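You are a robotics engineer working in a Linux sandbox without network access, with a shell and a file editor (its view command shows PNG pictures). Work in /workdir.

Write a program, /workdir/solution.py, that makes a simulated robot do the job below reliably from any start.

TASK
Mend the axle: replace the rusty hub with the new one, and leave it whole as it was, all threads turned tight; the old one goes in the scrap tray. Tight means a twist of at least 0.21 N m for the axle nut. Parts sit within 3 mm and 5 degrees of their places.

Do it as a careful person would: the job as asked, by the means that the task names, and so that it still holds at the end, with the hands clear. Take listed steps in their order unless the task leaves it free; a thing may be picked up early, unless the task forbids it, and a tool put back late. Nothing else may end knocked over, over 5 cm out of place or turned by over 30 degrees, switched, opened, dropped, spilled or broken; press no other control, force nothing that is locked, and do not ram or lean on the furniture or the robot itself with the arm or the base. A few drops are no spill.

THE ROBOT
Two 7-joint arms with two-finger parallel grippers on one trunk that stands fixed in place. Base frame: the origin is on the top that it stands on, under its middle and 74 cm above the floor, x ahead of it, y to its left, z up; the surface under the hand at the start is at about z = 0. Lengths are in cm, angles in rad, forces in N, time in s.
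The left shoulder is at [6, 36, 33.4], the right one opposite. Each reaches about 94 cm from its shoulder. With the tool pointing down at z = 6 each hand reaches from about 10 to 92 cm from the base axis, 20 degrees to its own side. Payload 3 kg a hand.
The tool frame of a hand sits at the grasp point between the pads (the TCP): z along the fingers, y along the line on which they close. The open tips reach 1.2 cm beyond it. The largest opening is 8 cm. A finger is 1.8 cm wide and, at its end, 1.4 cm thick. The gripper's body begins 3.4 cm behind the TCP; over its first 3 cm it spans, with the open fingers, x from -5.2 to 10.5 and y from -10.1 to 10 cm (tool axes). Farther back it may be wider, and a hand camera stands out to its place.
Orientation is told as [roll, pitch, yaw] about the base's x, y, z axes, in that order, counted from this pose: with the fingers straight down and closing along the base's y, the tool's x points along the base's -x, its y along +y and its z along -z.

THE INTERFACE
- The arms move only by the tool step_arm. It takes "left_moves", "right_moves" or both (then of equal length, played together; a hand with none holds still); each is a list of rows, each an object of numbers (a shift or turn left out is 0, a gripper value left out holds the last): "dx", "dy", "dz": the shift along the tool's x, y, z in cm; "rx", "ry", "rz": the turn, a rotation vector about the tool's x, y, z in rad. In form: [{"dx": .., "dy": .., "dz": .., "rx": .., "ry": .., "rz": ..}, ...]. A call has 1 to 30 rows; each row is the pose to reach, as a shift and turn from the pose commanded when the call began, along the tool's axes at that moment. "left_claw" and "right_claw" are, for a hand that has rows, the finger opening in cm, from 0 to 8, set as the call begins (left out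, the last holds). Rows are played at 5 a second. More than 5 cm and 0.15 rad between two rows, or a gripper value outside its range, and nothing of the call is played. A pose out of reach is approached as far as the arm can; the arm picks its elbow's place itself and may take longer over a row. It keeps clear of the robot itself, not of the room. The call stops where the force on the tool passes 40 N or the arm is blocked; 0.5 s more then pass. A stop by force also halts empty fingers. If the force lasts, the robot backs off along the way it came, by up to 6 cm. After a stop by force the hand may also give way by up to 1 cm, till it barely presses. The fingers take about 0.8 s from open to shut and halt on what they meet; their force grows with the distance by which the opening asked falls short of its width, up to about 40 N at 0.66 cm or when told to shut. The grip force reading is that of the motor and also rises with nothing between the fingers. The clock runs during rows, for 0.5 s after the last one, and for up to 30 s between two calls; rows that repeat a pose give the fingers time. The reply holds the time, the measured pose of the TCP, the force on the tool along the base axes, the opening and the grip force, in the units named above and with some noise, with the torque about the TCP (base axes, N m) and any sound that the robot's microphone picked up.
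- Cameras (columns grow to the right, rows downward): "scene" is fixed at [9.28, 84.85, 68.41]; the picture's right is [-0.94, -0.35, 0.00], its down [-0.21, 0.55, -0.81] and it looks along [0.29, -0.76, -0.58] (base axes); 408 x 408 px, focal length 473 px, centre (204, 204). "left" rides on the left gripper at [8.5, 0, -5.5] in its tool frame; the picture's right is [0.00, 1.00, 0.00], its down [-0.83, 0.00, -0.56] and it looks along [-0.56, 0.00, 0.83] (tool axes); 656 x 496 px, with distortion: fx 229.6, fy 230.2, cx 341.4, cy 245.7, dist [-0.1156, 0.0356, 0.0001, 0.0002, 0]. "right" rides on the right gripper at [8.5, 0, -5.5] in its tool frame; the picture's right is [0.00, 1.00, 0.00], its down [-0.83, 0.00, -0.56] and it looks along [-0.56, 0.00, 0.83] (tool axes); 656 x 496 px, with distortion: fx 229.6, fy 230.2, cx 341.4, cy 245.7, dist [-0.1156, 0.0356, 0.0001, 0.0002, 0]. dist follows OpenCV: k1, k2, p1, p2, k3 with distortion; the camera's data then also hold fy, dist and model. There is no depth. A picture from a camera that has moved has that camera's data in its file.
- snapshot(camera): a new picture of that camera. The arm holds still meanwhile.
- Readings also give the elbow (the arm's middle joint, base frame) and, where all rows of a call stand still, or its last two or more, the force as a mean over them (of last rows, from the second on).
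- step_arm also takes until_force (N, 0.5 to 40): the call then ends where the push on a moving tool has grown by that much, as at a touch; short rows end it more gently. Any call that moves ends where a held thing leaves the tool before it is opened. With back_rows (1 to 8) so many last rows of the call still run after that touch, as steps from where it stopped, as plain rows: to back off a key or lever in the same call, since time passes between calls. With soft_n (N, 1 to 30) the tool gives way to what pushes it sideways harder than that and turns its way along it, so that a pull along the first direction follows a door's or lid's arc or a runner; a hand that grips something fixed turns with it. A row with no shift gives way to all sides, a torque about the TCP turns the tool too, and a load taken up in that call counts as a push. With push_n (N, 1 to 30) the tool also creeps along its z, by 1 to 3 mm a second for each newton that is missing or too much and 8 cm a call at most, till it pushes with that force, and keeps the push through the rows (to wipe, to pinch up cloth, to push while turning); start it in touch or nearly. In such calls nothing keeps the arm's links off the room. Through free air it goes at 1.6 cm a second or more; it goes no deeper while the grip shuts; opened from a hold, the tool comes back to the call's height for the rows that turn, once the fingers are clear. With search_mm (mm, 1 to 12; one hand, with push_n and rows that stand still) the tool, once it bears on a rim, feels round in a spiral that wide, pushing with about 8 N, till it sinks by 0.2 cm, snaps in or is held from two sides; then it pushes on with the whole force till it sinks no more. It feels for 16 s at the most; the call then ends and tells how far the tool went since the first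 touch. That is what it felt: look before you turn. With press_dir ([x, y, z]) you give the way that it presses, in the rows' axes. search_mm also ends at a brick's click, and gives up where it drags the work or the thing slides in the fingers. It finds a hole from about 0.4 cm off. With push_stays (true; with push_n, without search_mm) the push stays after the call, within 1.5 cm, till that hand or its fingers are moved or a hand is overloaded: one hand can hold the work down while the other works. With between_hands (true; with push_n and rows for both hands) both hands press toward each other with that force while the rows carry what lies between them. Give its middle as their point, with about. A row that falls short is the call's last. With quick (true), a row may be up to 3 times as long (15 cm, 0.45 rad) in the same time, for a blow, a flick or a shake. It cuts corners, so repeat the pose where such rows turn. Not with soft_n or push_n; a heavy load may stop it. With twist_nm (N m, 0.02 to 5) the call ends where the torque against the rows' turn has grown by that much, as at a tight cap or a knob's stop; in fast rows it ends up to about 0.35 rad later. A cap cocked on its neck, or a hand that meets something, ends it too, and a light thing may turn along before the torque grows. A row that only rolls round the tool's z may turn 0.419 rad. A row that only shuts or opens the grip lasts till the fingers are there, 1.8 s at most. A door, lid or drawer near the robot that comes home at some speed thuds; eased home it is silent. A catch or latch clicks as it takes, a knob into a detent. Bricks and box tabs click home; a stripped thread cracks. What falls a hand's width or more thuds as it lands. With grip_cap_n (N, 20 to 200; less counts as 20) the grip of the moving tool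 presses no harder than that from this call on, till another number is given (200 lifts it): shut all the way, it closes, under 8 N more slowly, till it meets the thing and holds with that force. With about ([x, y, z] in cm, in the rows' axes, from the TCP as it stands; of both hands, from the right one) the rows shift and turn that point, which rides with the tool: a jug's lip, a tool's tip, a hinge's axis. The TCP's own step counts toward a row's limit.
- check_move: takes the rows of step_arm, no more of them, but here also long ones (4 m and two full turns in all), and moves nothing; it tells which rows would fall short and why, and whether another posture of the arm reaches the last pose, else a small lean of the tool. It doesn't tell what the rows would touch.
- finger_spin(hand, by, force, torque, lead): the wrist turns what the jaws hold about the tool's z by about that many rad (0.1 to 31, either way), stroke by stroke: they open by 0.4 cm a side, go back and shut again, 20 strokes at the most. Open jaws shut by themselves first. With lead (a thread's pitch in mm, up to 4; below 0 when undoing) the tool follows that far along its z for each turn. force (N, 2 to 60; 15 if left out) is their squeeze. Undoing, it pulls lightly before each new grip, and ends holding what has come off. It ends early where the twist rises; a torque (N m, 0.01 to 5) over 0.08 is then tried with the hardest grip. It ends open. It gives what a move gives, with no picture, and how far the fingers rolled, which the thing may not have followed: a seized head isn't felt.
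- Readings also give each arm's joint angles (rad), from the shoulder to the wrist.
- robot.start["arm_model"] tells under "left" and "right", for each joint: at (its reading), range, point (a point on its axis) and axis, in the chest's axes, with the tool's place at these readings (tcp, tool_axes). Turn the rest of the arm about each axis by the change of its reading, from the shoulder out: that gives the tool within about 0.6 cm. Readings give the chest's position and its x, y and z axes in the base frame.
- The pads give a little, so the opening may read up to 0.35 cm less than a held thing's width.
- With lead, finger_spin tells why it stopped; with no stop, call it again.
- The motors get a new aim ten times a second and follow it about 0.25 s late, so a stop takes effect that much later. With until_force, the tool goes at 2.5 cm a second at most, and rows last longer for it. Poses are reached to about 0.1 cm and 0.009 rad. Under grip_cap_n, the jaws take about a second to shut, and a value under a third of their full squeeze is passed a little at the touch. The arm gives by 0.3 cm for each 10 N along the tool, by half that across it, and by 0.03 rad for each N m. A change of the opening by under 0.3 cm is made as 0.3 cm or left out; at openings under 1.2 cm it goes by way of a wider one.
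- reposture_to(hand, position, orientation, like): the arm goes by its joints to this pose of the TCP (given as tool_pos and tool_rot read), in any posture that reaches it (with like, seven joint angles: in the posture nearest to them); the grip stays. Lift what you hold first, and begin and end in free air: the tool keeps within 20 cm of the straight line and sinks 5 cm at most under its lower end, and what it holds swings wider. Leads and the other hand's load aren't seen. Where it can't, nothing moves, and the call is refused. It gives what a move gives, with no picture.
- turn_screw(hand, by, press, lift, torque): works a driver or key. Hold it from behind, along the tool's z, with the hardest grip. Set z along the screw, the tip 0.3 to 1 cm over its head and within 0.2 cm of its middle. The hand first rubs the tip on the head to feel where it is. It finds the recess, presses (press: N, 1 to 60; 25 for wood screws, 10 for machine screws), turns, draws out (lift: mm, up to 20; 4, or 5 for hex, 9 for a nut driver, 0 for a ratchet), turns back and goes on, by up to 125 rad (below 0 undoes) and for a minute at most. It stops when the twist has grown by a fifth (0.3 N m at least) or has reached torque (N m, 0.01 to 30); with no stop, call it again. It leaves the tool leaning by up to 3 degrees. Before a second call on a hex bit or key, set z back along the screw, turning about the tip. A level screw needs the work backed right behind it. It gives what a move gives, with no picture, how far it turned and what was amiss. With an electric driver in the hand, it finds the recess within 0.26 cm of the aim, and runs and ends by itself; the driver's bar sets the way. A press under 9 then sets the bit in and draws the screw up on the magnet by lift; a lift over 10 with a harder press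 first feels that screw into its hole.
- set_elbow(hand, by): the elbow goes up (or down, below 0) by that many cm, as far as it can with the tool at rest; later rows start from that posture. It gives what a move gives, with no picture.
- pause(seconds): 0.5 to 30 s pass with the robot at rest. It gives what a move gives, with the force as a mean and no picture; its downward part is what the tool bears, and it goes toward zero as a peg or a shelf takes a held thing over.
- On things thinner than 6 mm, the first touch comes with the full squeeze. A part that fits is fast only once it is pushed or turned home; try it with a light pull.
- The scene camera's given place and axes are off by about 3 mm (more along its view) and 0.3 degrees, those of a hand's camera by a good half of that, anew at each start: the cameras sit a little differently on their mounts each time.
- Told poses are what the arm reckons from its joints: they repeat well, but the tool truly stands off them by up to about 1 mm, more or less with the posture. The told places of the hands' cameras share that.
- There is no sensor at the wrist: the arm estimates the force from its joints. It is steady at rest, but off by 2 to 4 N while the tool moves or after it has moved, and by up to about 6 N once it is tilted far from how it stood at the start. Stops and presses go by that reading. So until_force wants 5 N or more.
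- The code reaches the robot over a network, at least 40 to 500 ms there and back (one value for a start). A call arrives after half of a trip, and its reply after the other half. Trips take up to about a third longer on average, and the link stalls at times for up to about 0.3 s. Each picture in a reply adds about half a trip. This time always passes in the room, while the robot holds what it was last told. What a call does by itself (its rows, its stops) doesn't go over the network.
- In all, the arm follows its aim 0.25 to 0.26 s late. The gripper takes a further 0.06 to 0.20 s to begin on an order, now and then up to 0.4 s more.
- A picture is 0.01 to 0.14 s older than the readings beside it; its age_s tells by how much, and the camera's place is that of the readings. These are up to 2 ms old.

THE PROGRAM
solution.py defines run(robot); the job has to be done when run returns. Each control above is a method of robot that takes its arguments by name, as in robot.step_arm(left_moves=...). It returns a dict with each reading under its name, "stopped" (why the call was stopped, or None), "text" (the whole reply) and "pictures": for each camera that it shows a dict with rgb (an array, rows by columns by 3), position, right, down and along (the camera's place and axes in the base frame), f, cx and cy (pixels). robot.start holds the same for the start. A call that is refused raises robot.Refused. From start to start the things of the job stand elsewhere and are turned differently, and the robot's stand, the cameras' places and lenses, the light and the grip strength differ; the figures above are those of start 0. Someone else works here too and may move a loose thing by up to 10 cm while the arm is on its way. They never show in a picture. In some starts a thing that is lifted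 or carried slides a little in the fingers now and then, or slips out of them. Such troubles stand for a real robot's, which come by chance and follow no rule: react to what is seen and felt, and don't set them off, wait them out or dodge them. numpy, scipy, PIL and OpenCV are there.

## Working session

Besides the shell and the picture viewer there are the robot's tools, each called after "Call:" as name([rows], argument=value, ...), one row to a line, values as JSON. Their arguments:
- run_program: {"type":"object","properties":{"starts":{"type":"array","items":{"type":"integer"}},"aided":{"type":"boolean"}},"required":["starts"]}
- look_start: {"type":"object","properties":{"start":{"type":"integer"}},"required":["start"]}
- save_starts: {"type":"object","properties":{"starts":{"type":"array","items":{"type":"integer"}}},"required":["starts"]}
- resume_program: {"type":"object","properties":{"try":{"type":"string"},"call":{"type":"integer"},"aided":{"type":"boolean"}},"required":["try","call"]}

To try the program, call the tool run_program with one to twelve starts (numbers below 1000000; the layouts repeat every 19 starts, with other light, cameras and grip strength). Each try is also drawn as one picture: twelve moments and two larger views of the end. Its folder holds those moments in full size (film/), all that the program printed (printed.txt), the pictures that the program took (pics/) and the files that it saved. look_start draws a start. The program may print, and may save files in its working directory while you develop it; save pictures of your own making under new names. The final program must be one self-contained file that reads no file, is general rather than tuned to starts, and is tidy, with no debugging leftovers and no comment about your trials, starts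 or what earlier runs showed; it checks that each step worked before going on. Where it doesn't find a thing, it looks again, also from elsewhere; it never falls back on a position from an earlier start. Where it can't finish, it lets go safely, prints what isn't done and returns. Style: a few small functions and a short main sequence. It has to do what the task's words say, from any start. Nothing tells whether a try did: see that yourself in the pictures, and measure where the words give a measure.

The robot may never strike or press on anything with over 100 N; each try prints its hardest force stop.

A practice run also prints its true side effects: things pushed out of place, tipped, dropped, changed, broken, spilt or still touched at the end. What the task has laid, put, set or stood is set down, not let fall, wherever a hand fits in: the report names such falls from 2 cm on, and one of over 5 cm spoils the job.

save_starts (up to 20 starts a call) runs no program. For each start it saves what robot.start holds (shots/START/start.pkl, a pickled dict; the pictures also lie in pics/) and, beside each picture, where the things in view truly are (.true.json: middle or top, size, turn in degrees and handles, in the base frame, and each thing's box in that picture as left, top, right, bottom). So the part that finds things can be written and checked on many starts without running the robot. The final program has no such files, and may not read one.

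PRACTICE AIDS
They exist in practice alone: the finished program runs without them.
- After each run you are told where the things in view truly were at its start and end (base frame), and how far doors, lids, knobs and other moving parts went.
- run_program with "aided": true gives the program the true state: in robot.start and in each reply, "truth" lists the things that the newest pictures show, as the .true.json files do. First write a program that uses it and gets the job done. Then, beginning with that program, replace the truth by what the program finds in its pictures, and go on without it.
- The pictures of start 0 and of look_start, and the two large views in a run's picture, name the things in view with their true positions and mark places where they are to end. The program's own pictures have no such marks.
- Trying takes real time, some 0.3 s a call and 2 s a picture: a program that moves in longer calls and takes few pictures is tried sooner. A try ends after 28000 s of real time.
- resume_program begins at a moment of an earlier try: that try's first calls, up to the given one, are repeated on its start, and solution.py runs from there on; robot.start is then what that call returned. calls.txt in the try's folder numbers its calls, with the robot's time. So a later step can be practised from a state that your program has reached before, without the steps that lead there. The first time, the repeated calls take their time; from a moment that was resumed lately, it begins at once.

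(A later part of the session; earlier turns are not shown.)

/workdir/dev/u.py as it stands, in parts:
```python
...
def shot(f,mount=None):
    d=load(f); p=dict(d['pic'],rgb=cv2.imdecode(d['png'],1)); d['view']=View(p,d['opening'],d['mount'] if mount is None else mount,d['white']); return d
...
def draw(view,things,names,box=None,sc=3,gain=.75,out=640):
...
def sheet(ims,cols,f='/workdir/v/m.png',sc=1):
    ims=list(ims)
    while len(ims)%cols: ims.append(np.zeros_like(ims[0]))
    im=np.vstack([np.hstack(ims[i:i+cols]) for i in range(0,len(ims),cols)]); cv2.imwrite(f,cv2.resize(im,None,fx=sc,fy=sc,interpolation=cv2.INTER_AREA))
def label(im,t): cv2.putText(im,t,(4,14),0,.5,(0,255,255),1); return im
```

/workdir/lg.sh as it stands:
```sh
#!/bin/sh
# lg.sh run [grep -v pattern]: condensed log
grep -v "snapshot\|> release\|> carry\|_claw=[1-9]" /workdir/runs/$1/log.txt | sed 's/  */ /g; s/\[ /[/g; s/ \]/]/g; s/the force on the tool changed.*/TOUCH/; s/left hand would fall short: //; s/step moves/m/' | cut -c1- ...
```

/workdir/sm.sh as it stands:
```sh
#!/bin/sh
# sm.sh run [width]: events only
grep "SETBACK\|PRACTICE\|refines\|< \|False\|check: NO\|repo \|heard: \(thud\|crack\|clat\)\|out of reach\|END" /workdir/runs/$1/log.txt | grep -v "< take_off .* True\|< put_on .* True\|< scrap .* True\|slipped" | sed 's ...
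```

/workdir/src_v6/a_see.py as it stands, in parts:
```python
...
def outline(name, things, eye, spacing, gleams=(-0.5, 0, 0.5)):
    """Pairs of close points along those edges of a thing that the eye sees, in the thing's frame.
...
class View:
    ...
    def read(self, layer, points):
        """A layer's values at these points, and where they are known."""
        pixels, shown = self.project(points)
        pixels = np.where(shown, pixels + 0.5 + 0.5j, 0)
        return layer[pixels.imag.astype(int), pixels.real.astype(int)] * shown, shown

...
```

Call:
run_program(starts=[114,115,116,117,118,119,120,121,122,123,124,125])

```text
start 114: the program ran to its end; ended at 977 s after 321 calls; force stops 1, the hardest at 40 N; side effects: none; picture: runs/039_start114/film.png
truly, at the start (base frame, cm): new hub middle [38.3, 37.5, 2.6], turned 101.0 degrees; dust cap middle [35.0, 14.0, 13.7], turned -90.0 degrees; rusty hub middle [35.0, 14.0, 8.8], turned -90.0 degrees; wheel hub leaflet middle [62.7, 27.0, 13.3], turned -88.0 degrees; rust loosener can middle [68.0, -29.0, 11.0], turned -110.0 degrees
truly, at the end (base frame, cm): new hub middle [35.0, 14.0, 8.8], turned 90.0 degrees; dust cap middle [35.0, 14.0, 13.7], turned -82.0 degrees; rusty hub middle [26.5, -9.9, 3.0], turned -79.0 degrees; scrap tray top [26.4, -10.0, 0.4], turned -106.0 degrees; wheel hub leaflet middle [62.7, 27.0, 13.3], turned -88.0 degrees; scrap tray middle [26.4, -10.0, 1.8], turned -106.0 degrees
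nut: it slipped out of the fingers
spacer: it slipped out of the fingers
nut: it is no longer there
nut: it is no longer there
nut: the hand met something
nut: the hand met something
The axle is mended.

start 115: the program ran to its end; ended at 746 s after 214 calls; force stops 0; side effects: none; picture: runs/039_start115/film.png
truly, at the start (base frame, cm): new hub middle [26.6, 41.8, 2.6], turned -60.0 degrees; dust cap middle [30.0, 9.0, 13.7], turned -90.0 degrees; rusty hub middle [30.0, 9.0, 8.8], turned -90.0 degrees; wheel hub leaflet middle [52.1, 39.7, 13.3], turned -86.0 degrees
truly, at the end (base frame, cm): new hub middle [30.0, 9.0, 8.8], turned -91.0 degrees; dust cap middle [30.0, 9.0, 13.7], turned -100.0 degrees; rusty hub middle [19.1, -15.2, 3.0], turned -35.0 degrees; scrap tray top [19.1, -15.2, 0.4], turned -118.0 degrees; scrap tray middle [19.1, -15.2, 1.8], turned -118.0 degrees; wheel hub leaflet middle [52.0, 39.8, 13.3], turned -86.0 degrees
The axle is mended.

start 116: the program ran to its end; ended at 826 s after 301 calls; force stops 0; side effects: none; picture: runs/039_start116/film.png
truly, at the start (base frame, cm): new hub middle [39.6, 33.0, 2.6], turned -24.0 degrees; dust cap middle [35.0, 9.0, 13.7], turned -90.0 degrees; rusty hub middle [35.0, 9.0, 8.8], turned -90.0 degrees; scrap tray top [42.3, -19.9, 0.4], turned -56.0 degrees; wheel hub leaflet middle [62.2, 38.3, 13.3], turned -91.0 degrees; rust loosener can middle [68.0, -34.0, 11.0], turned -110.0 degrees; brake cleaner can middle [69.0, -43.0, 9.8], turned -78.0 degrees; scrap tray middle [42.3, -19.9, 1.8], turned -56.0 degrees
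truly, at the end (base frame, cm): new hub middle [35.0, 9.0, 8.8], turned -89.0 degrees; dust cap middle [35.0, 9.0, 13.7], turned -78.0 degrees; rusty hub middle [42.2, -20.0, 3.0], turned -78.0 degrees; scrap tray top [42.3, -19.9, 0.4], turned -56.0 degrees; scrap tray middle [42.3, -19.9, 1.8], turned -56.0 degrees; wheel hub leaflet middle [62.2, 38.3, 13.3], turned -91.0 degrees
spacer: it slipped out of the fingers
spacer: it slipped out of the fingers
spacer: it is no longer there
The axle is mended.

start 117: the program ran to its end; ended at 664 s after 202 calls; force stops 0; side effects: none; picture: runs/039_start117/film.png
truly, at the start (base frame, cm): new hub middle [24.3, 32.6, 2.6], turned -122.0 degrees; dust cap middle [30.0, 9.0, 13.7], turned -90.0 degrees; rusty hub middle [30.0, 9.0, 8.8], turned -90.0 degrees; scrap tray top [41.4, -12.4, 0.4], turned -96.0 degrees; wheel hub leaflet middle [52.3, 32.9, 13.3], turned -85.0 degrees; scrap tray middle [41.4, -12.4, 1.8], turned -96.0 degrees; rust loosener can middle [63.0, -34.0, 11.0], turned -110.0 degrees
truly, at the end (base frame, cm): new hub middle [30.0, 9.0, 8.8], turned -178.0 degrees; dust cap middle [30.0, 9.0, 13.7], turned -80.0 degrees; rusty hub middle [41.6, -12.4, 3.0], turned -79.0 degrees; scrap tray top [41.4, -12.4, 0.4], turned -96.0 degrees; scrap tray middle [41.4, -12.4, 1.8], turned -96.0 degrees; wheel hub leaflet middle [52.3, 32.9, 13.3], turned -85.0 degrees
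The axle is mended.

start 118: the program ran to its end; ended at 635 s after 333 calls; force stops 0; side effects: none; picture: runs/039_start118/film.png
truly, at the start (base frame, cm): new hub middle [38.5, 22.7, 2.6], turned 46.0 degrees; dust cap middle [35.0, 4.0, 13.7], turned -90.0 degrees; rusty hub middle [35.0, 4.0, 8.8], turned -90.0 degrees; scrap tray top [31.2, -23.7, 0.4], turned -57.0 degrees; rust loosener can middle [68.0, -39.0, 11.0], turned -110.0 degrees; brake cleaner can middle [69.0, -48.0, 9.8], turned -78.0 degrees; wheel hub leaflet middle [59.4, 27.6, 13.3], turned -88.0 degrees; oil bottle middle [68.0, -69.0, 11.2], turned -82.0 degrees
truly, at the end (base frame, cm): new hub middle [35.0, 4.0, 8.8], turned 89.0 degrees; thrust spacer middle [35.0, 4.1, 11.9], turned -100.0 degrees; axle nut middle [36.2, 24.1, 0.7], turned -33.0 degrees; dust cap middle [46.5, -11.0, 2.2], turned -125.0 degrees; rusty hub middle [31.5, -23.5, 3.0], turned -78.0 degrees; scrap tray top [31.2, -23.7, 0.4], turned -57.0 degrees; wheel hub leaflet middle [59.4, 27.6, 13.3], turned -88.0 degrees
Stopped: it did not work in several tries. Not done: put_on nut, put_on cap

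start 119: the program ran to its end; ended at 811 s after 247 calls; force stops 0; side effects: none; picture: runs/039_start119/film.png
truly, at the start (base frame, cm): new hub middle [44.6, 18.3, 2.6], turned -105.0 degrees; dust cap middle [27.6, 6.4, 13.7], turned -135.0 degrees; rusty hub middle [27.6, 6.4, 8.8], turned -135.0 degrees; scrap tray top [24.2, -17.2, 0.4], turned -100.0 degrees; wheel hub leaflet middle [63.6, 4.7, 13.3], turned -133.0 degrees; washer fluid pitcher middle [40.4, 58.7, 7.5], turned -130.0 degrees; scrap tray middle [24.2, -17.2, 1.8], turned -100.0 degrees
truly, at the end (base frame, cm): new hub middle [27.6, 6.4, 8.8], turned -43.0 degrees; dust cap middle [27.6, 6.4, 13.7], turned -149.0 degrees; rusty hub middle [24.2, -17.7, 3.0], turned -146.0 degrees; scrap tray top [24.2, -17.2, 0.4], turned -100.0 degrees; scrap tray middle [24.2, -17.2, 1.8], turned -100.0 degrees; wheel hub leaflet middle [63.6, 4.7, 13.3], turned -133.0 degrees; rust loosener can middle [20.5, -47.4, 11.0], turned -155.0 degrees; brake cleaner can middle [14.8, -54.4, 9.8], turned -123.0 degrees
new hub: it slipped out of the fingers
The axle is mended.

start 120: the program ran to its end; ended at 772 s after 238 calls; force stops 0; side effects: none; picture: runs/039_start120/film.png
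truly, at the start (base frame, cm): new hub middle [35.5, 29.2, 2.6], turned -89.0 degrees; dust cap middle [30.0, 9.0, 13.7], turned -90.0 degrees; rusty hub middle [30.0, 9.0, 8.8], turned -90.0 degrees; wheel hub leaflet middle [57.4, 33.7, 13.3], turned -96.0 degrees; rust loosener can middle [63.0, -34.0, 11.0], turned -110.0 degrees
truly, at the end (base frame, cm): new hub middle [30.0, 9.0, 8.8], turned -91.0 degrees; dust cap middle [30.0, 9.0, 13.7], turned -83.0 degrees; rusty hub middle [25.3, -15.7, 3.0], turned -56.0 degrees; scrap tray top [25.2, -15.8, 0.4], turned -60.0 degrees; scrap tray middle [25.2, -15.8, 1.8], turned -60.0 degrees; wheel hub leaflet middle [57.4, 33.7, 13.3], turned -96.0 degrees
spacer: it is no longer there
The axle is mended.

start 121: the program ran to its end; ended at 692 s after 194 calls; force stops 0; side effects: none; picture: runs/039_start121/film.png
truly, at the start (base frame, cm): new hub middle [29.5, 34.3, 2.6], turned 39.0 degrees; dust cap middle [30.0, 9.0, 13.7], turned -90.0 degrees; rusty hub middle [30.0, 9.0, 8.8], turned -90.0 degrees; scrap tray top [35.9, -15.4, 0.4], turned -102.0 degrees; wheel hub leaflet middle [55.4, 32.7, 13.3], turned -94.0 degrees; rust loosener can middle [63.0, -34.0, 11.0], turned -110.0 degrees; scrap tray middle [35.9, -15.4, 1.8], turned -102.0 degrees; brake cleaner can middle [64.0, -43.0, 9.8], turned -78.0 degrees
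truly, at the end (base frame, cm): new hub middle [30.0, 9.0, 8.8], turned -90.0 degrees; dust cap middle [30.0, 9.0, 13.7], turned -104.0 degrees; rusty hub middle [36.0, -15.4, 3.0], turned -100.0 degrees; scrap tray top [35.9, -15.4, 0.4], turned -102.0 degrees; scrap tray middle [35.9, -15.4, 1.8], turned -102.0 degrees; wheel hub leaflet middle [55.4, 32.7, 13.3], turned -94.0 degrees
The axle is mended.

start 122: the program ran to its end; ended at 618 s after 189 calls; force stops 0; side effects: none; picture: runs/039_start122/film.png
truly, at the start (base frame, cm): new hub middle [17.5, 20.6, 2.6], turned 36.0 degrees; dust cap middle [35.0, 14.0, 13.7], turned -90.0 degrees; rusty hub middle [35.0, 14.0, 8.8], turned -90.0 degrees; scrap tray top [32.5, -15.8, 0.4], turned -91.0 degrees; wheel hub leaflet middle [61.5, 40.9, 13.3], turned -83.0 degrees; rust loosener can middle [68.0, -29.0, 11.0], turned -110.0 degrees; scrap tray middle [32.5, -15.8, 1.8], turned -91.0 degrees
truly, at the end (base frame, cm): new hub middle [35.0, 14.0, 8.8], turned 92.0 degrees; dust cap middle [35.0, 14.0, 13.7], turned -61.0 degrees; rusty hub middle [32.6, -15.8, 3.0], turned -146.0 degrees; scrap tray top [32.5, -15.8, 0.4], turned -91.0 degrees; scrap tray middle [32.5, -15.8, 1.8], turned -91.0 degrees; wheel hub leaflet middle [61.5, 40.9, 13.3], turned -83.0 degrees
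The axle is mended.

start 123: the program ran to its end; ended at 719 s after 224 calls; force stops 0; side effects: none; picture: runs/039_start123/film.png
truly, at the start (base frame, cm): new hub middle [33.5, 40.9, 2.6], turned 100.0 degrees; dust cap middle [30.0, 19.0, 13.7], turned -90.0 degrees; rusty hub middle [30.0, 19.0, 8.8], turned -90.0 degrees; scrap tray top [19.9, -10.1, 0.4], turned -121.0 degrees
truly, at the end (base frame, cm): new hub middle [30.0, 19.0, 8.8], turned -1.0 degrees; thrust spacer middle [30.0, 18.9, 11.9], turned -107.0 degrees; axle nut middle [30.0, 19.0, 13.0], turned -83.0 degrees; dust cap middle [30.0, 19.0, 13.7], turned -101.0 degrees; rusty hub middle [19.9, -10.3, 3.0], turned -56.0 degrees; scrap tray top [19.9, -10.1, 0.4], turned -121.0 degrees; wheel hub leaflet middle [56.3, 30.8, 13.3], turned -89.0 degrees; scrap tray middle [19.9, -10.1, 1.8], turned -121.0 degrees
The axle is mended.

start 124: the program ran to its end; ended at 703 s after 219 calls; force stops 0; side effects: none; picture: runs/039_start124/film.png
truly, at the start (base frame, cm): new hub middle [15.7, 11.3, 2.6], turned 114.0 degrees; dust cap middle [35.0, 4.0, 13.7], turned -90.0 degrees; rusty hub middle [35.0, 4.0, 8.8], turned -90.0 degrees; scrap tray top [27.1, -25.7, 0.4], turned -72.0 degrees; rust loosener can middle [68.0, -39.0, 11.0], turned -110.0 degrees; brake cleaner can middle [69.0, -48.0, 9.8], turned -78.0 degrees; wheel hub leaflet middle [53.1, 39.7, 13.3], turned -76.0 degrees; oil bottle middle [68.0, -69.0, 11.2], turned -82.0 degrees
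truly, at the end (base frame, cm): new hub middle [35.0, 4.0, 8.8], turned 91.0 degrees; dust cap middle [35.0, 4.0, 13.7], turned -101.0 degrees; rusty hub middle [26.9, -25.7, 3.0], turned -10.0 degrees; scrap tray top [27.1, -25.7, 0.4], turned -72.0 degrees; scrap tray middle [27.1, -25.7, 1.8], turned -72.0 degrees; wheel hub leaflet middle [53.1, 40.0, 13.3], turned -76.0 degrees
The axle is mended.

start 125: the program ran to its end; ended at 713 s after 219 calls; force stops 0; side effects: none; picture: runs/039_start125/film.png
truly, at the start (base frame, cm): new hub middle [32.0, 32.1, 2.6], turned 7.0 degrees; dust cap middle [35.0, 14.0, 13.7], turned -90.0 degrees; rusty hub middle [35.0, 14.0, 8.8], turned -90.0 degrees; scrap tray top [24.1, -15.2, 0.4], turned -120.0 degrees; wheel hub leaflet middle [58.5, 48.4, 13.3], turned -89.0 degrees; rust loosener can middle [68.0, -29.0, 11.0], turned -110.0 degrees
truly, at the end (base frame, cm): new hub middle [35.0, 14.0, 8.8], turned 89.0 degrees; dust cap middle [35.0, 14.0, 13.7], turned -144.0 degrees; rusty hub middle [24.0, -15.1, 3.0], turned -148.0 degrees; scrap tray top [24.1, -15.2, 0.4], turned -120.0 degrees; scrap tray middle [24.1, -15.2, 1.8], turned -120.0 degrees; wheel hub leaflet middle [58.5, 48.4, 13.3], turned -89.0 degrees
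The axle is mended.
```

```bash
cd /workdir && ./lg.sh 039_start118 175 | tail -n 75
```

```text
265 568.4 measure nut True m=0.92 at [36.1 24.12 0.7] yaw 27 tilt 0
265 568.4 < put_on nut False at [36.1 24.12 0.7] yaw 27 tilt 0 cpu 31
265 568.4 > put_on nut 
265 568.4 > take nut at [36.1 24.12 0.7] yaw 27 tilt 0
268 570.9 stepR moves=2 [36.08 24.15 4.59] [-0. 0.01 0.99] F [0. -1. 0.] op 5.84 
269 570.9 measure nut True m=0.92 at [36.09 24.12 0.74] yaw 26 tilt 0
270 573.4 stepR moves=8 force=8 [36.08 24.14 1.49] [-0. 0.01 0.99] F [2. -2. 2.] op 5.84 
271 573.4 measure nut True m=0.90 at [36.07 24.05 0.74] yaw 26 tilt 0
272 574.7 stepR moves=2 [36.12 24.02 1.48] [-0. 0.01 0.99] F [1. -1. 2.] op 5.84 
273 575.9 stepR moves=1 _claw=0 [36.06 23.99 1.46] [-0. 0. 0.99] F [1. -2. 1.] op 2.94 
274 576.9 stepR moves=2 [36.06 24.04 2.97] [-0. 0. 0.99] F [2. -3. -2.] op 2.94 
274 576.9 > set_down nut 
276 578.7 stepR moves=2 [36. 24. 2.9] [0. 0.01 0.99] F [2. -1. 0.] op 2.94 
277 578.7 grip nut True e=0.87 change [0. 0.02 -0.08 -0. 0.01 -0.01] at [35.93 24.04 2.24] yaw 27 tilt 1
278 579.9 stepR moves=2 [36.02 23.96 2.51] [-0. 0. 0.98] F [0. -3. -2.] op 2.94 
279 582.3 stepR moves=14 force=8 [36.11 24.04 1.47] [-0. 0. 0.98] F [1. -2. 2.] op 2.94 q [0.8 0.9 0.4 1.6 -0.4 0.7 0.4] TOUCH
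281 584.5 stepR moves=3 [36.02 23.91 4.94] [-0. 0. 0.98] F [0. -0. -0.] op 4.54 
281 584.5 > check nut 
282 584.5 measure nut True m=0.92 at [36.1 24.16 0.68] yaw 26 tilt 0
282 584.5 < put_on nut False at [36.1 24.16 0.68] yaw 26 tilt 0 cpu 32
282 584.5 > put_on nut 
282 584.5 > take nut at [36.1 24.16 0.68] yaw 26 tilt 0
285 587.2 stepR moves=2 [36.15 24.1 4.55] [0. -0. 0.97] F [0. -2. 2.] op 5.84 
286 587.2 measure nut True m=0.91 at [36.08 24.13 0.72] yaw 26 tilt 0
287 588.5 stepR moves=2 [36.08 24.04 4.53] [0. -0. 0.98] F [2. -2. -0.] op 5.84 
288 590.7 stepR moves=8 force=8 [36.07 24.11 1.47] [0. -0. 0.98] F [3. -1. -2.] op 5.84 
289 590.7 measure nut True m=0.91 at [36.07 24.08 0.76] yaw 26 tilt 0
290 592.2 stepR moves=1 _claw=0 [36.08 24.11 1.48] [0. -0. 0.98] F [2. -1. -2.] op 2.94 
291 593.2 stepR moves=2 [36.07 24.13 3.01] [0. -0. 0.98] F [2. -3. -1.] op 2.94 
291 593.2 > set_down nut 
293 595.0 stepR moves=2 [36.04 23.99 2.87] [0. -0. 0.98] F [4. -2. -0.] op 2.94 
294 595.0 grip nut True e=0.89 change [0.02 0.08 -0.02 0. 0. 0.] at [35.96 24. 2.18] yaw 26 tilt 0
295 596.2 stepR moves=2 [36.04 24. 2.51] [0. -0. 0.99] F [1. -2. -0.] op 2.94 
296 598.7 stepR moves=14 force=8 [36.09 24.02 1.45] [0. -0. 0.99] F [1. -2. 1.] op 2.94 q [0.8 0.9 0.4 1.7 -0.4 0.7 0.4] TOUCH
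298 600.9 stepR moves=3 [36.08 24.03 4.93] [0. -0. 0.99] F [0. 0. -2.] op 4.54 
298 600.9 > check nut 
299 600.9 measure nut True m=0.92 at [36.05 24.09 0.71] yaw 26 tilt 0
299 600.9 < put_on nut False at [36.05 24.09 0.71] yaw 26 tilt 0 cpu 34
299 600.9 > put_on nut 
299 600.9 > take nut at [36.05 24.09 0.71] yaw 26 tilt 0
302 603.4 stepR moves=2 [36.05 24.04 4.62] [-0. 0. 0.99] F [2. -2. 1.] op 5.84 
303 603.4 measure nut True m=0.92 at [36.06 24.09 0.72] yaw 27 tilt 0
304 605.9 stepR moves=8 force=8 [36.04 24.09 1.47] [-0. 0. 0.99] F [1. -2. 1.] op 5.84 
305 605.9 measure nut True m=0.91 at [36.03 24.06 0.75] yaw 27 tilt 0
306 607.4 stepR moves=1 _claw=0 [36.05 24.08 1.47] [-0. 0. 0.99] F [1. -2. 1.] op 2.94 
307 608.4 stepR moves=2 [36.08 24.05 3.] [-0. 0. 0.99] F [0. -3. -2.] op 2.94 
307 608.4 > set_down nut 
309 610.2 stepR moves=2 [35.99 24.02 2.88] [0. -0. 0.98] F [3. -1. -1.] op 2.94 
310 610.2 grip nut True e=0.89 change [-0. 0.08 0.01 -0. 0. 0.01] at [35.92 24.04 2.15] yaw 26 tilt 0
311 611.4 stepR moves=2 [36.04 23.99 2.58] [0. -0. 0.99] F [3. -1. -1.] op 2.94 
312 613.7 stepR moves=14 force=8 [36.13 24.03 1.5] [0. -0. 0.99] F [2. -2. -1.] op 2.94 q [0.8 0.9 0.4 1.7 -0.4 0.7 0.4] TOUCH
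314 615.9 stepR moves=3 [36.04 23.96 4.95] [0. -0. 0.99] F [3. -2. -0.] op 4.54 
314 615.9 > check nut 
315 615.9 measure nut True m=0.92 at [36.08 24.09 0.7] yaw 26 tilt 0
315 615.9 < put_on nut False at [36.08 24.09 0.7] yaw 26 tilt 0 cpu 35
315 615.9 > put_on nut 
315 615.9 > take nut at [36.08 24.09 0.7] yaw 26 tilt 0
318 618.4 stepR moves=2 [36.07 24.11 4.53] [-0.01 -0. 0.99] F [2. -2. 0.] op 5.84 
319 618.4 measure nut True m=0.92 at [36.06 24.05 0.73] yaw 26 tilt 0
320 619.7 stepR moves=2 [35.99 24.08 4.64] [-0. 0. 0.99] F [3. -2. -1.] op 5.84 
321 621.9 stepR moves=8 force=8 [36.04 24.06 1.51] [-0. 0. 0.99] F [2. -3. 1.] op 5.84 
322 621.9 measure nut True m=0.91 at [36.05 24.04 0.76] yaw 27 tilt 0
323 623.4 stepR moves=1 _claw=0 [36.05 24.06 1.52] [-0. 0. 0.99] F [2. -3. 1.] op 2.94 
324 624.4 stepR moves=2 [36.11 24.06 3.] [-0. 0. 0.99] F [4. -2. -2.] op 2.94 
324 624.4 > set_down nut 
326 626.2 stepR moves=2 [36.01 24.02 2.89] [-0. 0. 0.99] F [3. -2. -1.] op 2.94 
327 626.2 grip nut True e=0.89 change [0.02 0.09 -0. -0. 0. 0.01] at [35.93 24.03 2.14] yaw 26 tilt 0
328 627.5 stepR moves=2 [36.07 24.05 2.57] [-0. -0. 0.99] F [2. -1. 1.] op 2.94 
329 629.9 stepR moves=14 force=8 [36.08 24.04 1.55] [-0. -0. 0.99] F [0. -2. -0.] op 2.94 q [0.8 0.9 0.3 1.7 -0.4 0.7 0.4] TOUCH
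331 632.1 stepR moves=3 [36.07 23.95 5.05] [-0. -0. 0.99] F [1. -1. -0.] op 4.54 
331 632.1 > check nut 
332 632.1 measure nut True m=0.92 at [36.05 24.12 0.7] yaw 26 tilt 0
332 632.1 < put_on nut False at [36.05 24.12 0.7] yaw 26 tilt 0 cpu 36
333 635.4 stepR moves=12 [36.06 23.98 25.95] [-0. -0. 0.99] F [2. -0. -0.] op 4.54 
333 635.4 END cpu 36.433778452
```

```bash
cd /workdir && ./sm.sh 039_start114 150; echo; ./sm.sh 039_start116 150
```

```text
60 step moves=24 [42.7 -0.71 10.44] [-0. -0.01 0.14] F [-1. 0. 1.] op 0.0 q [0.2 0.4 0.5 2.3 -0.4 0.5 1.2] heard: thud the held thing left the tool; t
77 refines [37. -0.5 0.] => 1.05 [37.04 -1.02 0.62] 3
77 < find nut None at [37.04 -1.02 0.62] tilt 0
118 < scrap rusty hub False at [26.46 -9.85 3.] tilt 0
166 refines [46.5 -17.5 0.] => 0.97 [46.34 -17.98 0.39] 3
166 < find spacer None at [46.34 -17.98 0.39] tilt 0
191 measure nut False m=0.14 at [37.07 -0.97 0.61] tilt 0
191 SETBACK it is no longer there
202 measure nut False m=0.15 at [37.08 -0.95 0.6] tilt 0
202 SETBACK it is no longer there
207 repo [59.99 24.01 43.03] [-0. 0. 0.] F [-0. 2. -0.] op 7.36 q [0.2 -0. 0. 1.8 0. 1.3 0.2] 
221 refines [37. -0.5 0.] => 1.05 [37.06 -1.03 0.62] 3
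221 < find nut None at [37.06 -1.03 0.62] tilt 0
246 SETBACK the hand met something
257 SETBACK the hand met something
262 repo [60.02 24.03 43.01] [0. 0. -0.] F [0. 1. 2.] op 7.36 q [0.1 -0. 0.1 1.8 0. 1.3 0.2] 
276 refines [37. -1. 0.] => 1.05 [37.07 -1.02 0.63] 3
276 < find nut None at [37.07 -1.02 0.63] tilt 0
282 check: NO left  the arm would meet the robot's body; short by 2.1 cm and 0.855 rad; another postur
321 END cpu 46.052930156

88 check: NO left  the arm would meet the robot's body; short by 6.8 cm and 1.815 rad; another posture o
113 < scrap rusty hub False at [42.27 -19.99 3.09] tilt 0
163 refines [38. 56. 0.] => 1.00 [38.15 56.18 0.47] 3
163 < find spacer None at [38.15 56.18 0.47] tilt 0
176 repo [60.02 24.03 42.97] [0. -0. -0.] F [-1. 1. 1.] op 1.6 q [-0.1 -0. 0.3 1.9 0. 1.3 0.2] 
189 refines [38. 56. 0.] => 1.01 [37.93 56.31 0.46] 3
189 < find spacer None at [37.93 56.31 0.46] tilt 0
193 measure spacer False m=0.00 at [37.93 56.31 0.46] tilt 0
193 SETBACK it is no longer there
196 measure spacer False m=0.00 at [37.93 56.31 0.46] tilt 0
208 refines [36.5 51. 0.] => 1.01 [36.21 50.85 0.46] 3
208 < find spacer None at [36.21 50.85 0.46] tilt 0
258 < put_on nut False at [24.07 -6.88 0.69] tilt 0
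301 END cpu 40.493149159
```

```bash
cd /workdir && ./lg.sh 039_start118 195 | awk '$1>=132 && $1<=200' | grep -v "measure nut True\|> check\|> take"
```

```text
134 407.6 m=24 [40.15 46.94 8.58] [-0. 0.05 0.05] F [-2. -0. 2.] op 6.38 q [-0.4 0.1 0.1 2.8 -0.1 0.3 -0.2] 
135 408.8 m=3 [38.33 49.97 4.] [0. 0. 0.2] F [0. -0. 1.] op 6.38 
136 408.8 measure spacer True m=0.71 at [38.43 50.01 0.37] yaw 56 tilt 0
137 410.1 m=2 [38.43 49.99 4.] [0. 0. 0.2] F [0. -0. 1.] op 6.38 
138 412.3 m=8 force=8 [38.49 49.94 1.3] [0. 0. 0.2] F [1. 0. 2.] op 6.38 
139 412.3 measure spacer True m=0.72 at [38.43 50. 0.43] yaw 56 tilt 0
140 413.6 m=2 [38.41 50.06 1.3] [0. 0. 0.2] F [1. 1. 2.] op 6.38 
141 415.0 m=1 _claw=0 [38.42 50.04 1.3] [-0.01 0. 0.2] F [0. 1. 3.] op 3.42 
142 416.0 m=2 [38.43 49.99 2.88] [-0.01 0. 0.2] F [0. 0. -0.] op 3.42 
142 416.0 > slide_on spacer 
144 421.7 m=24 [43.38 21.14 27.8] [0. -0. -0.54] F [-1. 0. 2.] op 3.42 q [-0.1 -0.4 0.4 2.6 0.2 0.9 -0.3] 
145 425.5 m=16 [34.95 4.04 17.86] [0. 0. -0.96] F [1. -0. 2.] op 3.42 q [0.1 -0.1 0.7 2.6 0.1 0.6 -0.2] 
146 425.5 grip spacer True e=0.68 change [0.01 -0.01 0.02 -0.01 -0. -0.] at [34.89 4. 16.97] yaw -10 tilt 1
146 425.5 axle [34.92 4. 0.02] [-0.06 0.03 -0.] 
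147 426.9 m=2 [34.97 4.02 17.17] [-0.01 0.01 -0.96] F [1. 0. 1.] op 3.42 
148 431.0 m=18 force=8 [35.03 4.01 12.7] [-0.01 0.01 -0.96] F [-1. -0. 2.] op 3.42 q [0.1 0.1 0.7 2.6 -0.1 0.5 -0.] TOUCH
150 433.4 m=4 [34.95 3.99 18.71] [-0.01 0.01 -0.96] F [-1. 1. 2.] op 5.02 
151 433.4 measure spacer True m=0.54 at [34.95 4. 11.8] yaw -10 tilt 0
151 433.4 < put_on spacer True at [34.95 4. 11.8] yaw -10 tilt 0 cpu 22
151 433.4 > put_on nut 
152 439.2 m=24 [33.69 58.54 46.8] [-0. -0. 0.63] F [-1. -0. 2.] op 5.02 q [-0.6 -0.6 -0. 2.3 -0. 1.5 -0.] 
153 440.2 m=2 [32.04 60.01 47.97] [-0. 0. 0.7] F [1. -1. 2.] op 5.02 
153 440.2 > calibrate 
154 445.9 stepR moves=24 [44.07 -9.42 26.31] [0. 0.44 0.62] F [-1. -1. -2.] op 8.0 q [0.3 0.1 0.3 2.1 -0. 1.4 0.] 
155 447.9 stepR moves=7 [34.75 4.05 20.95] [-0. 0.56 0.95] F [2. -1. -2.] op 8.0 
157 451.3 stepR moves=13 [34.81 3.99 21.01] [-0. 0. -0.25] F [3. -2. 0.] op 8.0 q [0.5 0. 0.4 2.4 -0. 0.7 1.2] 
159 457.0 stepR moves=24 [34.84 3.97 21.01] [-0. 0. 2.59] F [3. -1. 1.] op 8.0 q [0.5 0. 0.4 2.4 -0. 0.7 -1.6] 
160 458.4 stepR moves=4 [34.88 3.96 21.01] [-0. 0. 2.94] F [1. -1. 1.] op 8.0 
162 461.2 stepR moves=10 [34.9 4.04 20.99] [-0. 0. 1.95] F [1. -3. -0.] op 8.0 
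164 464.0 stepR moves=10 [34.95 4. 20.97] [0. 0. 0.94] F [2. -2. 1.] op 8.0 
165 464.0 axle [34.87 4. 0.02] [-0.04 0. 0.] [0.05 0.21 0.4 -0. -0. -0.]
168 470.4 stepR moves=18 [22.56 -10.19 4.48] [0. -0.01 -0.31] F [2. -1. 1.] op 5.8 q [0.8 0.2 0.1 3. -0.5 0. 1.7] 
170 472.9 stepR moves=8 force=8 [22.62 -10.17 1.41] [0. -0.01 -0.31] F [1. 1. 2.] op 5.8 
172 474.2 stepR moves=2 [22.53 -10.17 1.5] [-0. 0. -0.32] F [3. -3. -0.] op 5.8 
173 475.4 stepR moves=1 _claw=0 [22.53 -10.15 1.49] [-0. 0. -0.32] F [3. -2. -0.] op 2.94 
174 476.4 stepR moves=2 [22.55 -10.07 2.98] [-0. 0. -0.32] F [2. -2. -1.] op 2.94 
174 476.4 > set_down nut 
176 482.7 stepR moves=24 [35.21 21.12 4.48] [0. 0. 0.87] F [2. -1. -1.] op 2.94 q [0.7 0.8 0.4 1.8 -0.5 0.7 0.5] 
177 483.9 stepR moves=3 [36.08 23.94 2.96] [0. -0. 0.98] F [0. -3. 0.] op 2.94 
178 483.9 grip nut True e=0.89 change [0. 0.02 -0.13 0. 0. -0.01] at [36.03 23.97 2.32] yaw 26 tilt 0
179 485.1 stepR moves=2 [36.06 23.95 2.51] [0. -0. 0.98] F [2. -4. -0.] op 2.94 
180 487.6 stepR moves=14 force=8 [36.06 24.06 1.44] [0. -0. 0.98] F [1. -1. 1.] op 2.94 q [0.7 0.9 0.4 1.7 -0.5 0.7 0.4] TOUCH
182 489.9 stepR moves=3 [36.04 24.02 4.93] [0. -0. 0.98] F [1. -3. 1.] op 4.54 
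183 489.9 < put_on nut False at [36. 24.12 0.69] yaw 26 tilt 0 cpu 24
183 489.9 > put_on nut 
186 492.5 stepR moves=2 [35.99 24.11 4.57] [0. -0. 0.98] F [0. -2. -0.] op 5.84 
188 495.0 stepR moves=8 force=8 [35.94 24.07 1.45] [0. -0. 0.98] F [1. -2. 1.] op 5.84 
190 496.5 stepR moves=1 _claw=0 [35.95 24.06 1.46] [-0. 0. 0.98] F [2. -1. 1.] op 2.94 
191 497.5 stepR moves=2 [36.02 24.06 2.97] [-0. 0. 0.98] F [2. -3. -2.] op 2.94 
191 497.5 > set_down nut 
193 499.3 stepR moves=2 [35.92 24. 2.84] [-0. 0. 0.98] F [1. -1. 1.] op 2.94 
194 499.3 grip nut True e=0.89 change [0.01 0.09 -0. -0.01 -0. 0.] at [35.87 24.04 2.15] yaw 26 tilt 0
195 500.5 stepR moves=2 [36.09 23.94 2.54] [-0. 0. 0.98] F [2. -2. 1.] op 2.94 
196 503.0 stepR moves=14 force=8 [36.13 24.01 1.47] [-0.01 0. 0.99] F [1. -0. -0.] op 2.94 q [0.8 0.9 0.4 1.6 -0.5 0.7 0.4] TOUCH
198 505.2 stepR moves=3 [36.07 23.95 4.94] [-0.01 0. 0.99] F [0. -1. -0.] op 4.54 
199 505.2 < put_on nut False at [36.08 24.13 0.69] yaw 26 tilt 0 cpu 26
199 505.2 > put_on nut 
```

```bash
cd /workdir && ./lg.sh 039_start114 175 | awk '$1>=186 && $1<=206 || $1>=222 && $1<=300' | grep -v "> check\|axle \["
```

```text
187 531.9 m=18 [37.09 -1.03 5.41] [-0. -0. 1.35] F [-1. 1. 1.] op 5.77 q [1.2 0.4 -0.3 2.4 0.3 0.3 2.] 
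188 533.7 m=4 force=8 [37.1 -0.99 4.53] [-0. -0. 1.35] F [0. 0. 2.] op 5.77 
189 533.7 measure nut True m=0.50 at [37.07 -0.97 0.61] yaw 46 tilt 0
190 536.9 m=8 force=8 [37.06 -1.03 1.33] [-0. -0. 1.35] F [-1. 2. 1.] op 5.77 
191 536.9 measure nut False m=0.14 at [37.07 -0.97 0.61] yaw 46 tilt 0
191 536.9 SETBACK it is no longer there
191 536.9 > recover nut 
193 540.5 m=4 [37.12 -1.01 6.87] [-0. -0. 1.35] F [-0. 1. 1.] op 7.36 
194 540.5 measure nut True m=0.66 at [37.07 -0.98 0.61] yaw 46 tilt 0
194 540.5 > put_on nut 
194 540.5 > take nut at [37.07 -0.98 0.61] yaw 46 tilt 0
197 544.8 m=2 [37.02 -0.95 5.52] [-0. -0. 1.32] F [-1. 2. -0.] op 5.77 
198 546.4 m=4 force=8 [37.05 -1.03 4.44] [-0. -0. 1.32] F [-0. 2. 1.] op 5.77 
199 546.4 measure nut True m=0.44 at [37.08 -0.95 0.6] yaw 47 tilt 0
200 548.4 m=2 [37.1 -0.96 4.43] [0. 0.01 1.35] F [-0. 1. 1.] op 5.77 
201 550.9 m=8 force=8 [37.07 -0.95 1.32] [0. 0.01 1.35] F [-1. 1. 2.] op 5.77 
202 550.9 measure nut False m=0.15 at [37.08 -0.95 0.6] yaw 47 tilt 0
202 550.9 SETBACK it is no longer there
202 550.9 > recover nut 
204 554.6 m=4 [37.06 -0.97 6.9] [0. 0.01 1.35] F [-2. 0. 1.] op 7.36 
205 558.0 m=11 [36.97 -0.97 43.] [0. 0. 1.35] F [-0. 2. -0.] op 7.36 
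206 561.2 m=12 [59.92 23.95 43.04] [-0. 0. 0.] F [-0. 1. 1.] op 7.36 
223 599.7 m=24 [50.18 26.66 32.4] [0. 0. -1.83] F [0. 1. 2.] op 5.77 q [-0.2 -0.3 0.4 2.4 0.1 1. -1.7] 
224 605.4 m=24 [41.62 51.45 39.72] [-0. 0. -0.19] F [0. 0. 0.] op 5.77 q [-0.7 -0.5 0.2 2.4 0.1 1.3 -0.7] 
225 609.1 m=14 [32.13 59.99 48.03] [0. 0. 0.7] F [1. -0. 1.] op 5.77 q [-0.9 -0.6 0.1 2.3 0.1 1.5 -0.1] 
225 609.1 > calibrate 
226 615.0 stepR moves=24 [51.52 -14.89 30.41] [-0. 0.36 0.45] F [-1. -4. -1.] op 8.01 q [0.6 0.1 -0.1 2. 0. 1.4 -0.] 
227 618.7 stepR moves=14 [34.95 14.16 21.16] [0. 0.54 1.05] F [-0. -3. -1.] op 8.01 q [1. 0.6 0.1 1.5 -0. 1.6 0.] 
229 622.6 stepR moves=12 [34.98 14.12 21.13] [0. 0. -0.15] F [-1. -1. 0.] op 8.01 
231 629.0 stepR moves=24 [35. 14.13 21.06] [0. 0.01 2.69] F [-1. -0. 1.] op 8.01 q [0.8 0.2 0.3 2.1 -0.1 0.8 -1.6] 
232 630.7 stepR moves=4 [34.95 14.02 21.05] [-0. -0. 3.04] F [-1. -2. -1.] op 8.01 
234 634.3 stepR moves=10 [35. 14.02 21.03] [0. 0. 2.05] F [0. -0. -1.] op 8.01 
236 637.9 stepR moves=10 [35. 14.04 21.06] [0. 0. 1.04] F [-1. -0. -0.] op 8.01 
239 646.2 stepR moves=24 [48.66 -41.75 38.82] [0. 0. -0.1] F [-1. -2. -1.] op 5.8 q [0.4 -0.4 -0.4 2.3 -0.2 1.2 0.1] 
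240 649.9 stepR moves=14 [31.95 -59.94 48.02] [0. -0. -0.7] F [-1. 1. -1.] op 5.8 q [-0. -0.8 -0.5 2.3 -0.3 1.6 0.3] 
241 651.8 set_R by=20 [31.97 -59.93 48.] [0. -0. -0.7] F [-1. -2. -1.] op 5.8 q [-0.6 -0.6 -0.1 2.3 -0.1 1.5 0.] 
243 658.1 m=24 [45.44 12.98 23.21] [-0. 0. -0.46] F [0. 0. 1.] op 5.77 q [-0.4 -0.2 0.9 2.5 0.2 0.8 -0.1] 
244 661.2 m=11 [37.08 -1.04 5.96] [-0.01 0.01 -0.76] F [1. 0. 1.] op 5.77 
245 663.0 set_ by=20 [37.09 -0.96 6.] [-0. 0. -0.76] F [1. 1. 1.] op 5.77 q [0.5 0.4 0.3 2.4 -0.3 0.4 0.3] 
246 664.9 m=5 force=8 [37.09 -1.03 4.69] [-0. 0. -0.76] F [-1. 1. 2.] op 5.77 the force on the tool passed its limit at 40 N (the readings
246 664.9 SETBACK the hand met something
246 664.9 > recover nut 
248 667.8 m=2 [37.06 -0.98 6.7] [-0. 0. -0.76] F [-0. 2. 2.] op 7.36 
249 667.8 measure nut True m=0.85 at [37.05 -1.04 0.63] yaw -13 tilt 0
249 667.8 > put_on nut 
249 667.8 > take nut at [37.05 -1.04 0.63] yaw -13 tilt 0
251 675.8 m=24 [43.89 46.08 35.61] [-0.01 0. 0.26] F [-0. 1. 2.] op 5.77 q [-0.2 -0.5 -0.1 2.5 -0. 1.1 0.] 
252 678.7 m=10 [31.99 59.98 48.13] [0. -0. 0.7] F [-1. 1. -0.] op 5.77 
253 680.1 stepR moves=2 [32.05 -60. 48.05] [0. -0. -0.7] F [-0. -1. 0.] op 5.8 
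255 686.4 m=24 [45.66 14.14 24.25] [0.01 0. -0.41] F [1. -0. 0.] op 5.77 q [0.2 -0.2 0.3 2.5 0.1 0.8 0.1] 
256 689.7 m=12 [37.02 -1.12 5.96] [0. -0. -0.74] F [-0. 2. -1.] op 5.77 
257 691.9 m=5 force=8 [37.07 -1.06 4.7] [0. -0. -0.74] F [-1. 2. 2.] op 5.77 TOUCH
257 691.9 SETBACK the hand met something
257 691.9 > recover nut 
259 694.5 m=2 [37.08 -1.04 6.72] [0. -0. -0.74] F [-0. 1. -0.] op 7.36 
260 697.5 m=11 [37.06 -1.01 43.01] [0. -0. -0.74] F [0. 1. 1.] op 7.36 
261 700.4 m=10 [60.12 24.06 42.89] [0. 0. -0.] F [0. 1. 2.] op 7.36 
262 701.6 repo [60.02 24.03 43.01] [0. 0. -0.] F [0. 1. 2.] op 7.36 q [0.1 -0. 0.1 1.8 0. 1.3 0.2] 
262 701.6 > find nut 
265 707.2 m=15 [38.78 -3.14 25.97] [0. 0.6 -0.87] F [-2. 1. 1.] op 7.96 q [0.5 0.4 0.4 1.8 -0.1 1.6 0.1] 
268 713.0 m=13 [33.19 -0.35 9.09] [0. 0. -0.17] F [0. 2. 0.] op 7.96 q [0.6 0.2 0.3 2.5 -0.2 0.4 0.9] 
271 718.5 m=17 [39.01 2.42 9.08] [0.01 0. -2.07] F [1. 2. -1.] op 7.96 q [0.1 0.3 0.6 2.5 -0.5 0.4 -0.9] 
274 722.1 m=9 [41.01 -0.3 9.12] [0. 0.01 -2.97] F [-0. -0. 1.] op 7.96 
275 724.0 set_ by=20 [41.02 -0.33 9.1] [0. 0. -2.97] F [0. -0. 0.] op 7.96 q [0.5 0.3 0.3 2.4 -0.2 0.5 -2.] 
276 724.0 refines [37. -1. 0.] 0.86/0 0.86/0 0.86/0 0.86/0 0.86/0 0.86/0 0.86/0 0.86/0 => 1.05 [37.07 -1.02 0.63] 3
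276 724.0 < find nut None at [37.07 -1.02 0.63] yaw 47 tilt 0 cpu 44
276 724.0 > put_on nut 
276 724.0 > take nut at [37.07 -1.02 0.63] yaw 47 tilt 0
278 735.2 m=24 [49.79 27.77 32.17] [-0. -0. -1.5] F [1. -0. 1.] op 5.77 q [0.1 -0.3 0.1 2.4 0. 1. -1.3] 
279 740.9 m=24 [40.91 52.17 40.36] [0.01 0. -0.03] F [-1. 0. 0.] op 5.77 q [-0.4 -0.6 -0.1 2.4 -0. 1.3 -0.4] 
280 744.4 m=13 [32.11 59.96 48.04] [-0. -0. 0.7] F [1. -0. -0.] op 5.77 q [-0.6 -0.6 -0.1 2.3 -0.1 1.5 0.] 
281 745.8 stepR moves=2 [32.05 -59.99 48.05] [0. -0. -0.7] F [-1. -1. 1.] op 5.8 
282 745.8 check: NO row 5, 6, 7 (row 5: the arm would meet the robot's body; short by 2.1 cm and 0.855 rad; another postur
284 752.6 m=24 [45.37 13.07 24.2] [0. 0.1 -1.27] F [0. -0. 0.] op 5.77 q [0.2 -0.1 0.4 2.4 -0. 0.9 -0.7] 
285 755.9 m=12 [37.06 -1. 6.04] [-0.01 0.12 -1.8] F [-0. 1. 1.] op 5.77 
286 757.8 m=5 force=8 [37.02 -1.04 4.5] [-0.01 0.12 -1.8] F [-0. 1. 1.] op 5.77 
287 757.8 measure nut True m=0.83 at [37.05 -1.03 0.66] yaw 47 tilt 0
288 761.1 m=8 force=8 [37.08 -1.03 1.48] [-0.01 0.12 -1.8] F [0. 1. 1.] op 5.77 
289 761.1 measure nut True m=0.82 at [37.06 -1.01 0.69] yaw 47 tilt 0
290 763.4 m=1 _claw=0 [37.09 -1.02 1.49] [-0.01 0.12 -1.8] F [0. 1. 1.] op 2.94 
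291 764.7 m=2 [37.02 -1.01 3.] [-0.01 0.12 -1.8] F [0. 2. 0.] op 2.94 
291 764.7 > slide_on nut 
293 769.6 m=18 [35.03 14.11 18.02] [-0.01 0.12 -0.57] F [1. 2. -0.] op 2.94 q [0.3 -0.2 0.4 2.7 0.2 0.7 -0.] 
294 769.6 grip nut True e=0.83 change [0.01 0.03 -0.03 0.01 0. -0.] at [35.02 14.12 17.27] yaw 118 tilt 0
295 771.7 m=2 [34.93 13.96 17.28] [0. 0.11 -0.56] F [0. 0. 0.] op 2.94 
296 774.8 m=12 force=8 [34.97 14.03 14.7] [0. 0.12 -0.56] F [-1. 2. 1.] op 2.94 TOUCH
297 843.7 fing by=25 orque=0.4 [35.11 13.95 14.59] [0.02 -0.11 2.4] F [0. 0. 1.] op 4.55 q [0.6 -0.1 0.1 2.8 0. 0.6 -3.3] fingers rolled: 19.024 
298 909.7 fing by=25 orque=0.4 [35.15 13.91 14.54] [0.01 -0.11 2.39] F [-1. 0. 1.] op 4.63 q [0.6 -0.1 0.1 2.8 0. 0.6 -3.3] fingers rolled: 15.708 
299 935.7 fing by=25 orque=0.4 [34.99 13.91 14.53] [-0.09 -0.06 -2.74] F [-1. 2. 1.] op 4.55 q [0.5 -0.1 0.1 2.8 0.1 0.6 -2.1] fingers rolled: 2.356 the twist at the wrist ros
```

```bash
cd /workdir && cat dev/u.py | head -80; cat dev/ed.py; ls runs/039_start114 | head -30
```

```text
import sys,pickle,glob,time,types
exec(''.join(open(f'/workdir/src/{n}.py').read() for n in ('a_see','b_move','c_bench','d_job')))
np.set_printoptions(precision=2,suppress=True,linewidth=200)
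def load(f): return pickle.load(open(f,'rb'))
def shot(f,mount=None):
    d=load(f); p=dict(d['pic'],rgb=cv2.imdecode(d['png'],1)); d['view']=View(p,d['opening'],d['mount'] if mount is None else mount,d['white']); return d
_rooms={}
def fakejob(run,n):
    fs=sorted(glob.glob(f'/workdir/runs/{run}/v*.pkl')); d=shot(f'/workdir/runs/{run}/v{n:03d}.pkl')
    st=load('/workdir/shots/0/start.pkl'); j=Job(types.SimpleNamespace(start=st)); j.bench.update(d['things']); j.held,j.grip=d['held'],d['grip']
    h=j.hand=j.hands[d.get('side')=='right']; h.aimed=h.pose=d['tool']; h.opening=d['opening']; h.joints=np.r_[np.zeros(6),h.twist_at(h.pose)]; h.mount=d['mount']
    if run not in _rooms: _rooms[run]=Room([shot(f)['view'] for f in fs[:5]],shot(fs[5])['things'])
    j.bench.room=_rooms[run]; return j,d
NM = {'dust cap': 'cap', 'axle nut': 'nut', 'thrust spacer': 'spacer', 'rusty hub': 'rusty hub', 'new hub': 'new hub', 'scrap tray': 'tray'}
def truth(d,name): return next((t for t in d['truth'] or [] if NM.get(t['name'])==name and 'centre' in t),None)
def draw(view,things,names,box=None,sc=3,gain=.75,out=640):
    im=view.picture['rgb'][...,::-1]; pts=[np.zeros(0,complex)]
    for n in names:
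        px,sh=view.project(moved(things[n],outline(n,things,view.eye,.25))[:,0]); pts.append(px[sh])
    px=np.concatenate(pts)
    if box is None:
        c=px.mean() if len(px) else 340+240j; h=int(320/sc); box=(int(c.real)-h,int(c.imag)-h,2*h)
    x0,y0,w=box; sc=out/w; M=np.float32([[sc,0,-(x0-.5)*sc-.5],[0,sc,-(y0-.5)*sc-.5]])
    im=cv2.warpAffine((255*(im/255.)**gain).astype(np.uint8),M,(out,out),flags=cv2.INTER_CUBIC)
    for p in px: cv2.circle(im,(int((M[0]@[p.real,p.imag,1])*16),int((M[1]@[p.real,p.imag,1])*16)),12,(0,255,0),-1,cv2.LINE_AA,4)
    return im
def sheet(ims,cols,f='/workdir/v/m.png',sc=1):
    ims=list(ims)
    while len(ims)%cols: ims.append(np.zeros_like(ims[0]))
    im=np.vstack([np.hstack(ims[i:i+cols]) for i in range(0,len(ims),cols)]); cv2.imwrite(f,cv2.resize(im,None,fx=sc,fy=sc,interpolation=cv2.INTER_AREA))
def label(im,t): cv2.putText(im,t,(4,14),0,.5,(0,255,255),1); return im
def sub(f,a,b):
    s=open(f).read(); assert s.count(a)==1,(f,a,s.count(a)); open(f,'w').write(s.replace(a,b))
def between_(f,a,b,new):
    s=open(f).read(); i=s.index(a); k=s.index(b,i); open(f,'w').write(s[:i]+new+s[k:])
B='/workdir/src/b_move.py'; C='/workdir/src/c_bench.py'; D='/workdir/src/d_job.py'; A='/workdir/src/a_see.py'; Z='/workdir/src/z_debug.py'
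calls.txt
film
film.png
log.txt
pics
printed.txt
solution.py
v004.pkl
v007.pkl
v010.pkl
v013.pkl
v016.pkl
v018.pkl
v020.pkl
v023.pkl
v025.pkl
v027.pkl
v031.pkl
v034.pkl
v040.pkl
v045.pkl
v049.pkl
v052.pkl
v066.pkl
v069.pkl
v073.pkl
v077.pkl
v081.pkl
v084.pkl
v092.pkl
```

```bash
cd /workdir && cat > dev/t60.py <<'E'
exec(open('/workdir/dev/u.py').read())
ims=[]
for n in (189,191,249,287):
    d=shot(f'/workdir/runs/039_start114/v{n:03d}.pkl'); v=d['view']
    ims.append(label(draw(v,d['things'],['nut','tray','axle'],box=(90,0,496),out=480),str(n)))
    th=d['things']; print(n,len(outline('nut',th,v.eye,.5)),len(outline('nut',{'nut':th['nut']},v.eye,.5)))
sheet(ims,2)
E
python3 dev/t60.py
```

```text
189 12 28
191 5 28
249 28 28
287 28 28
```

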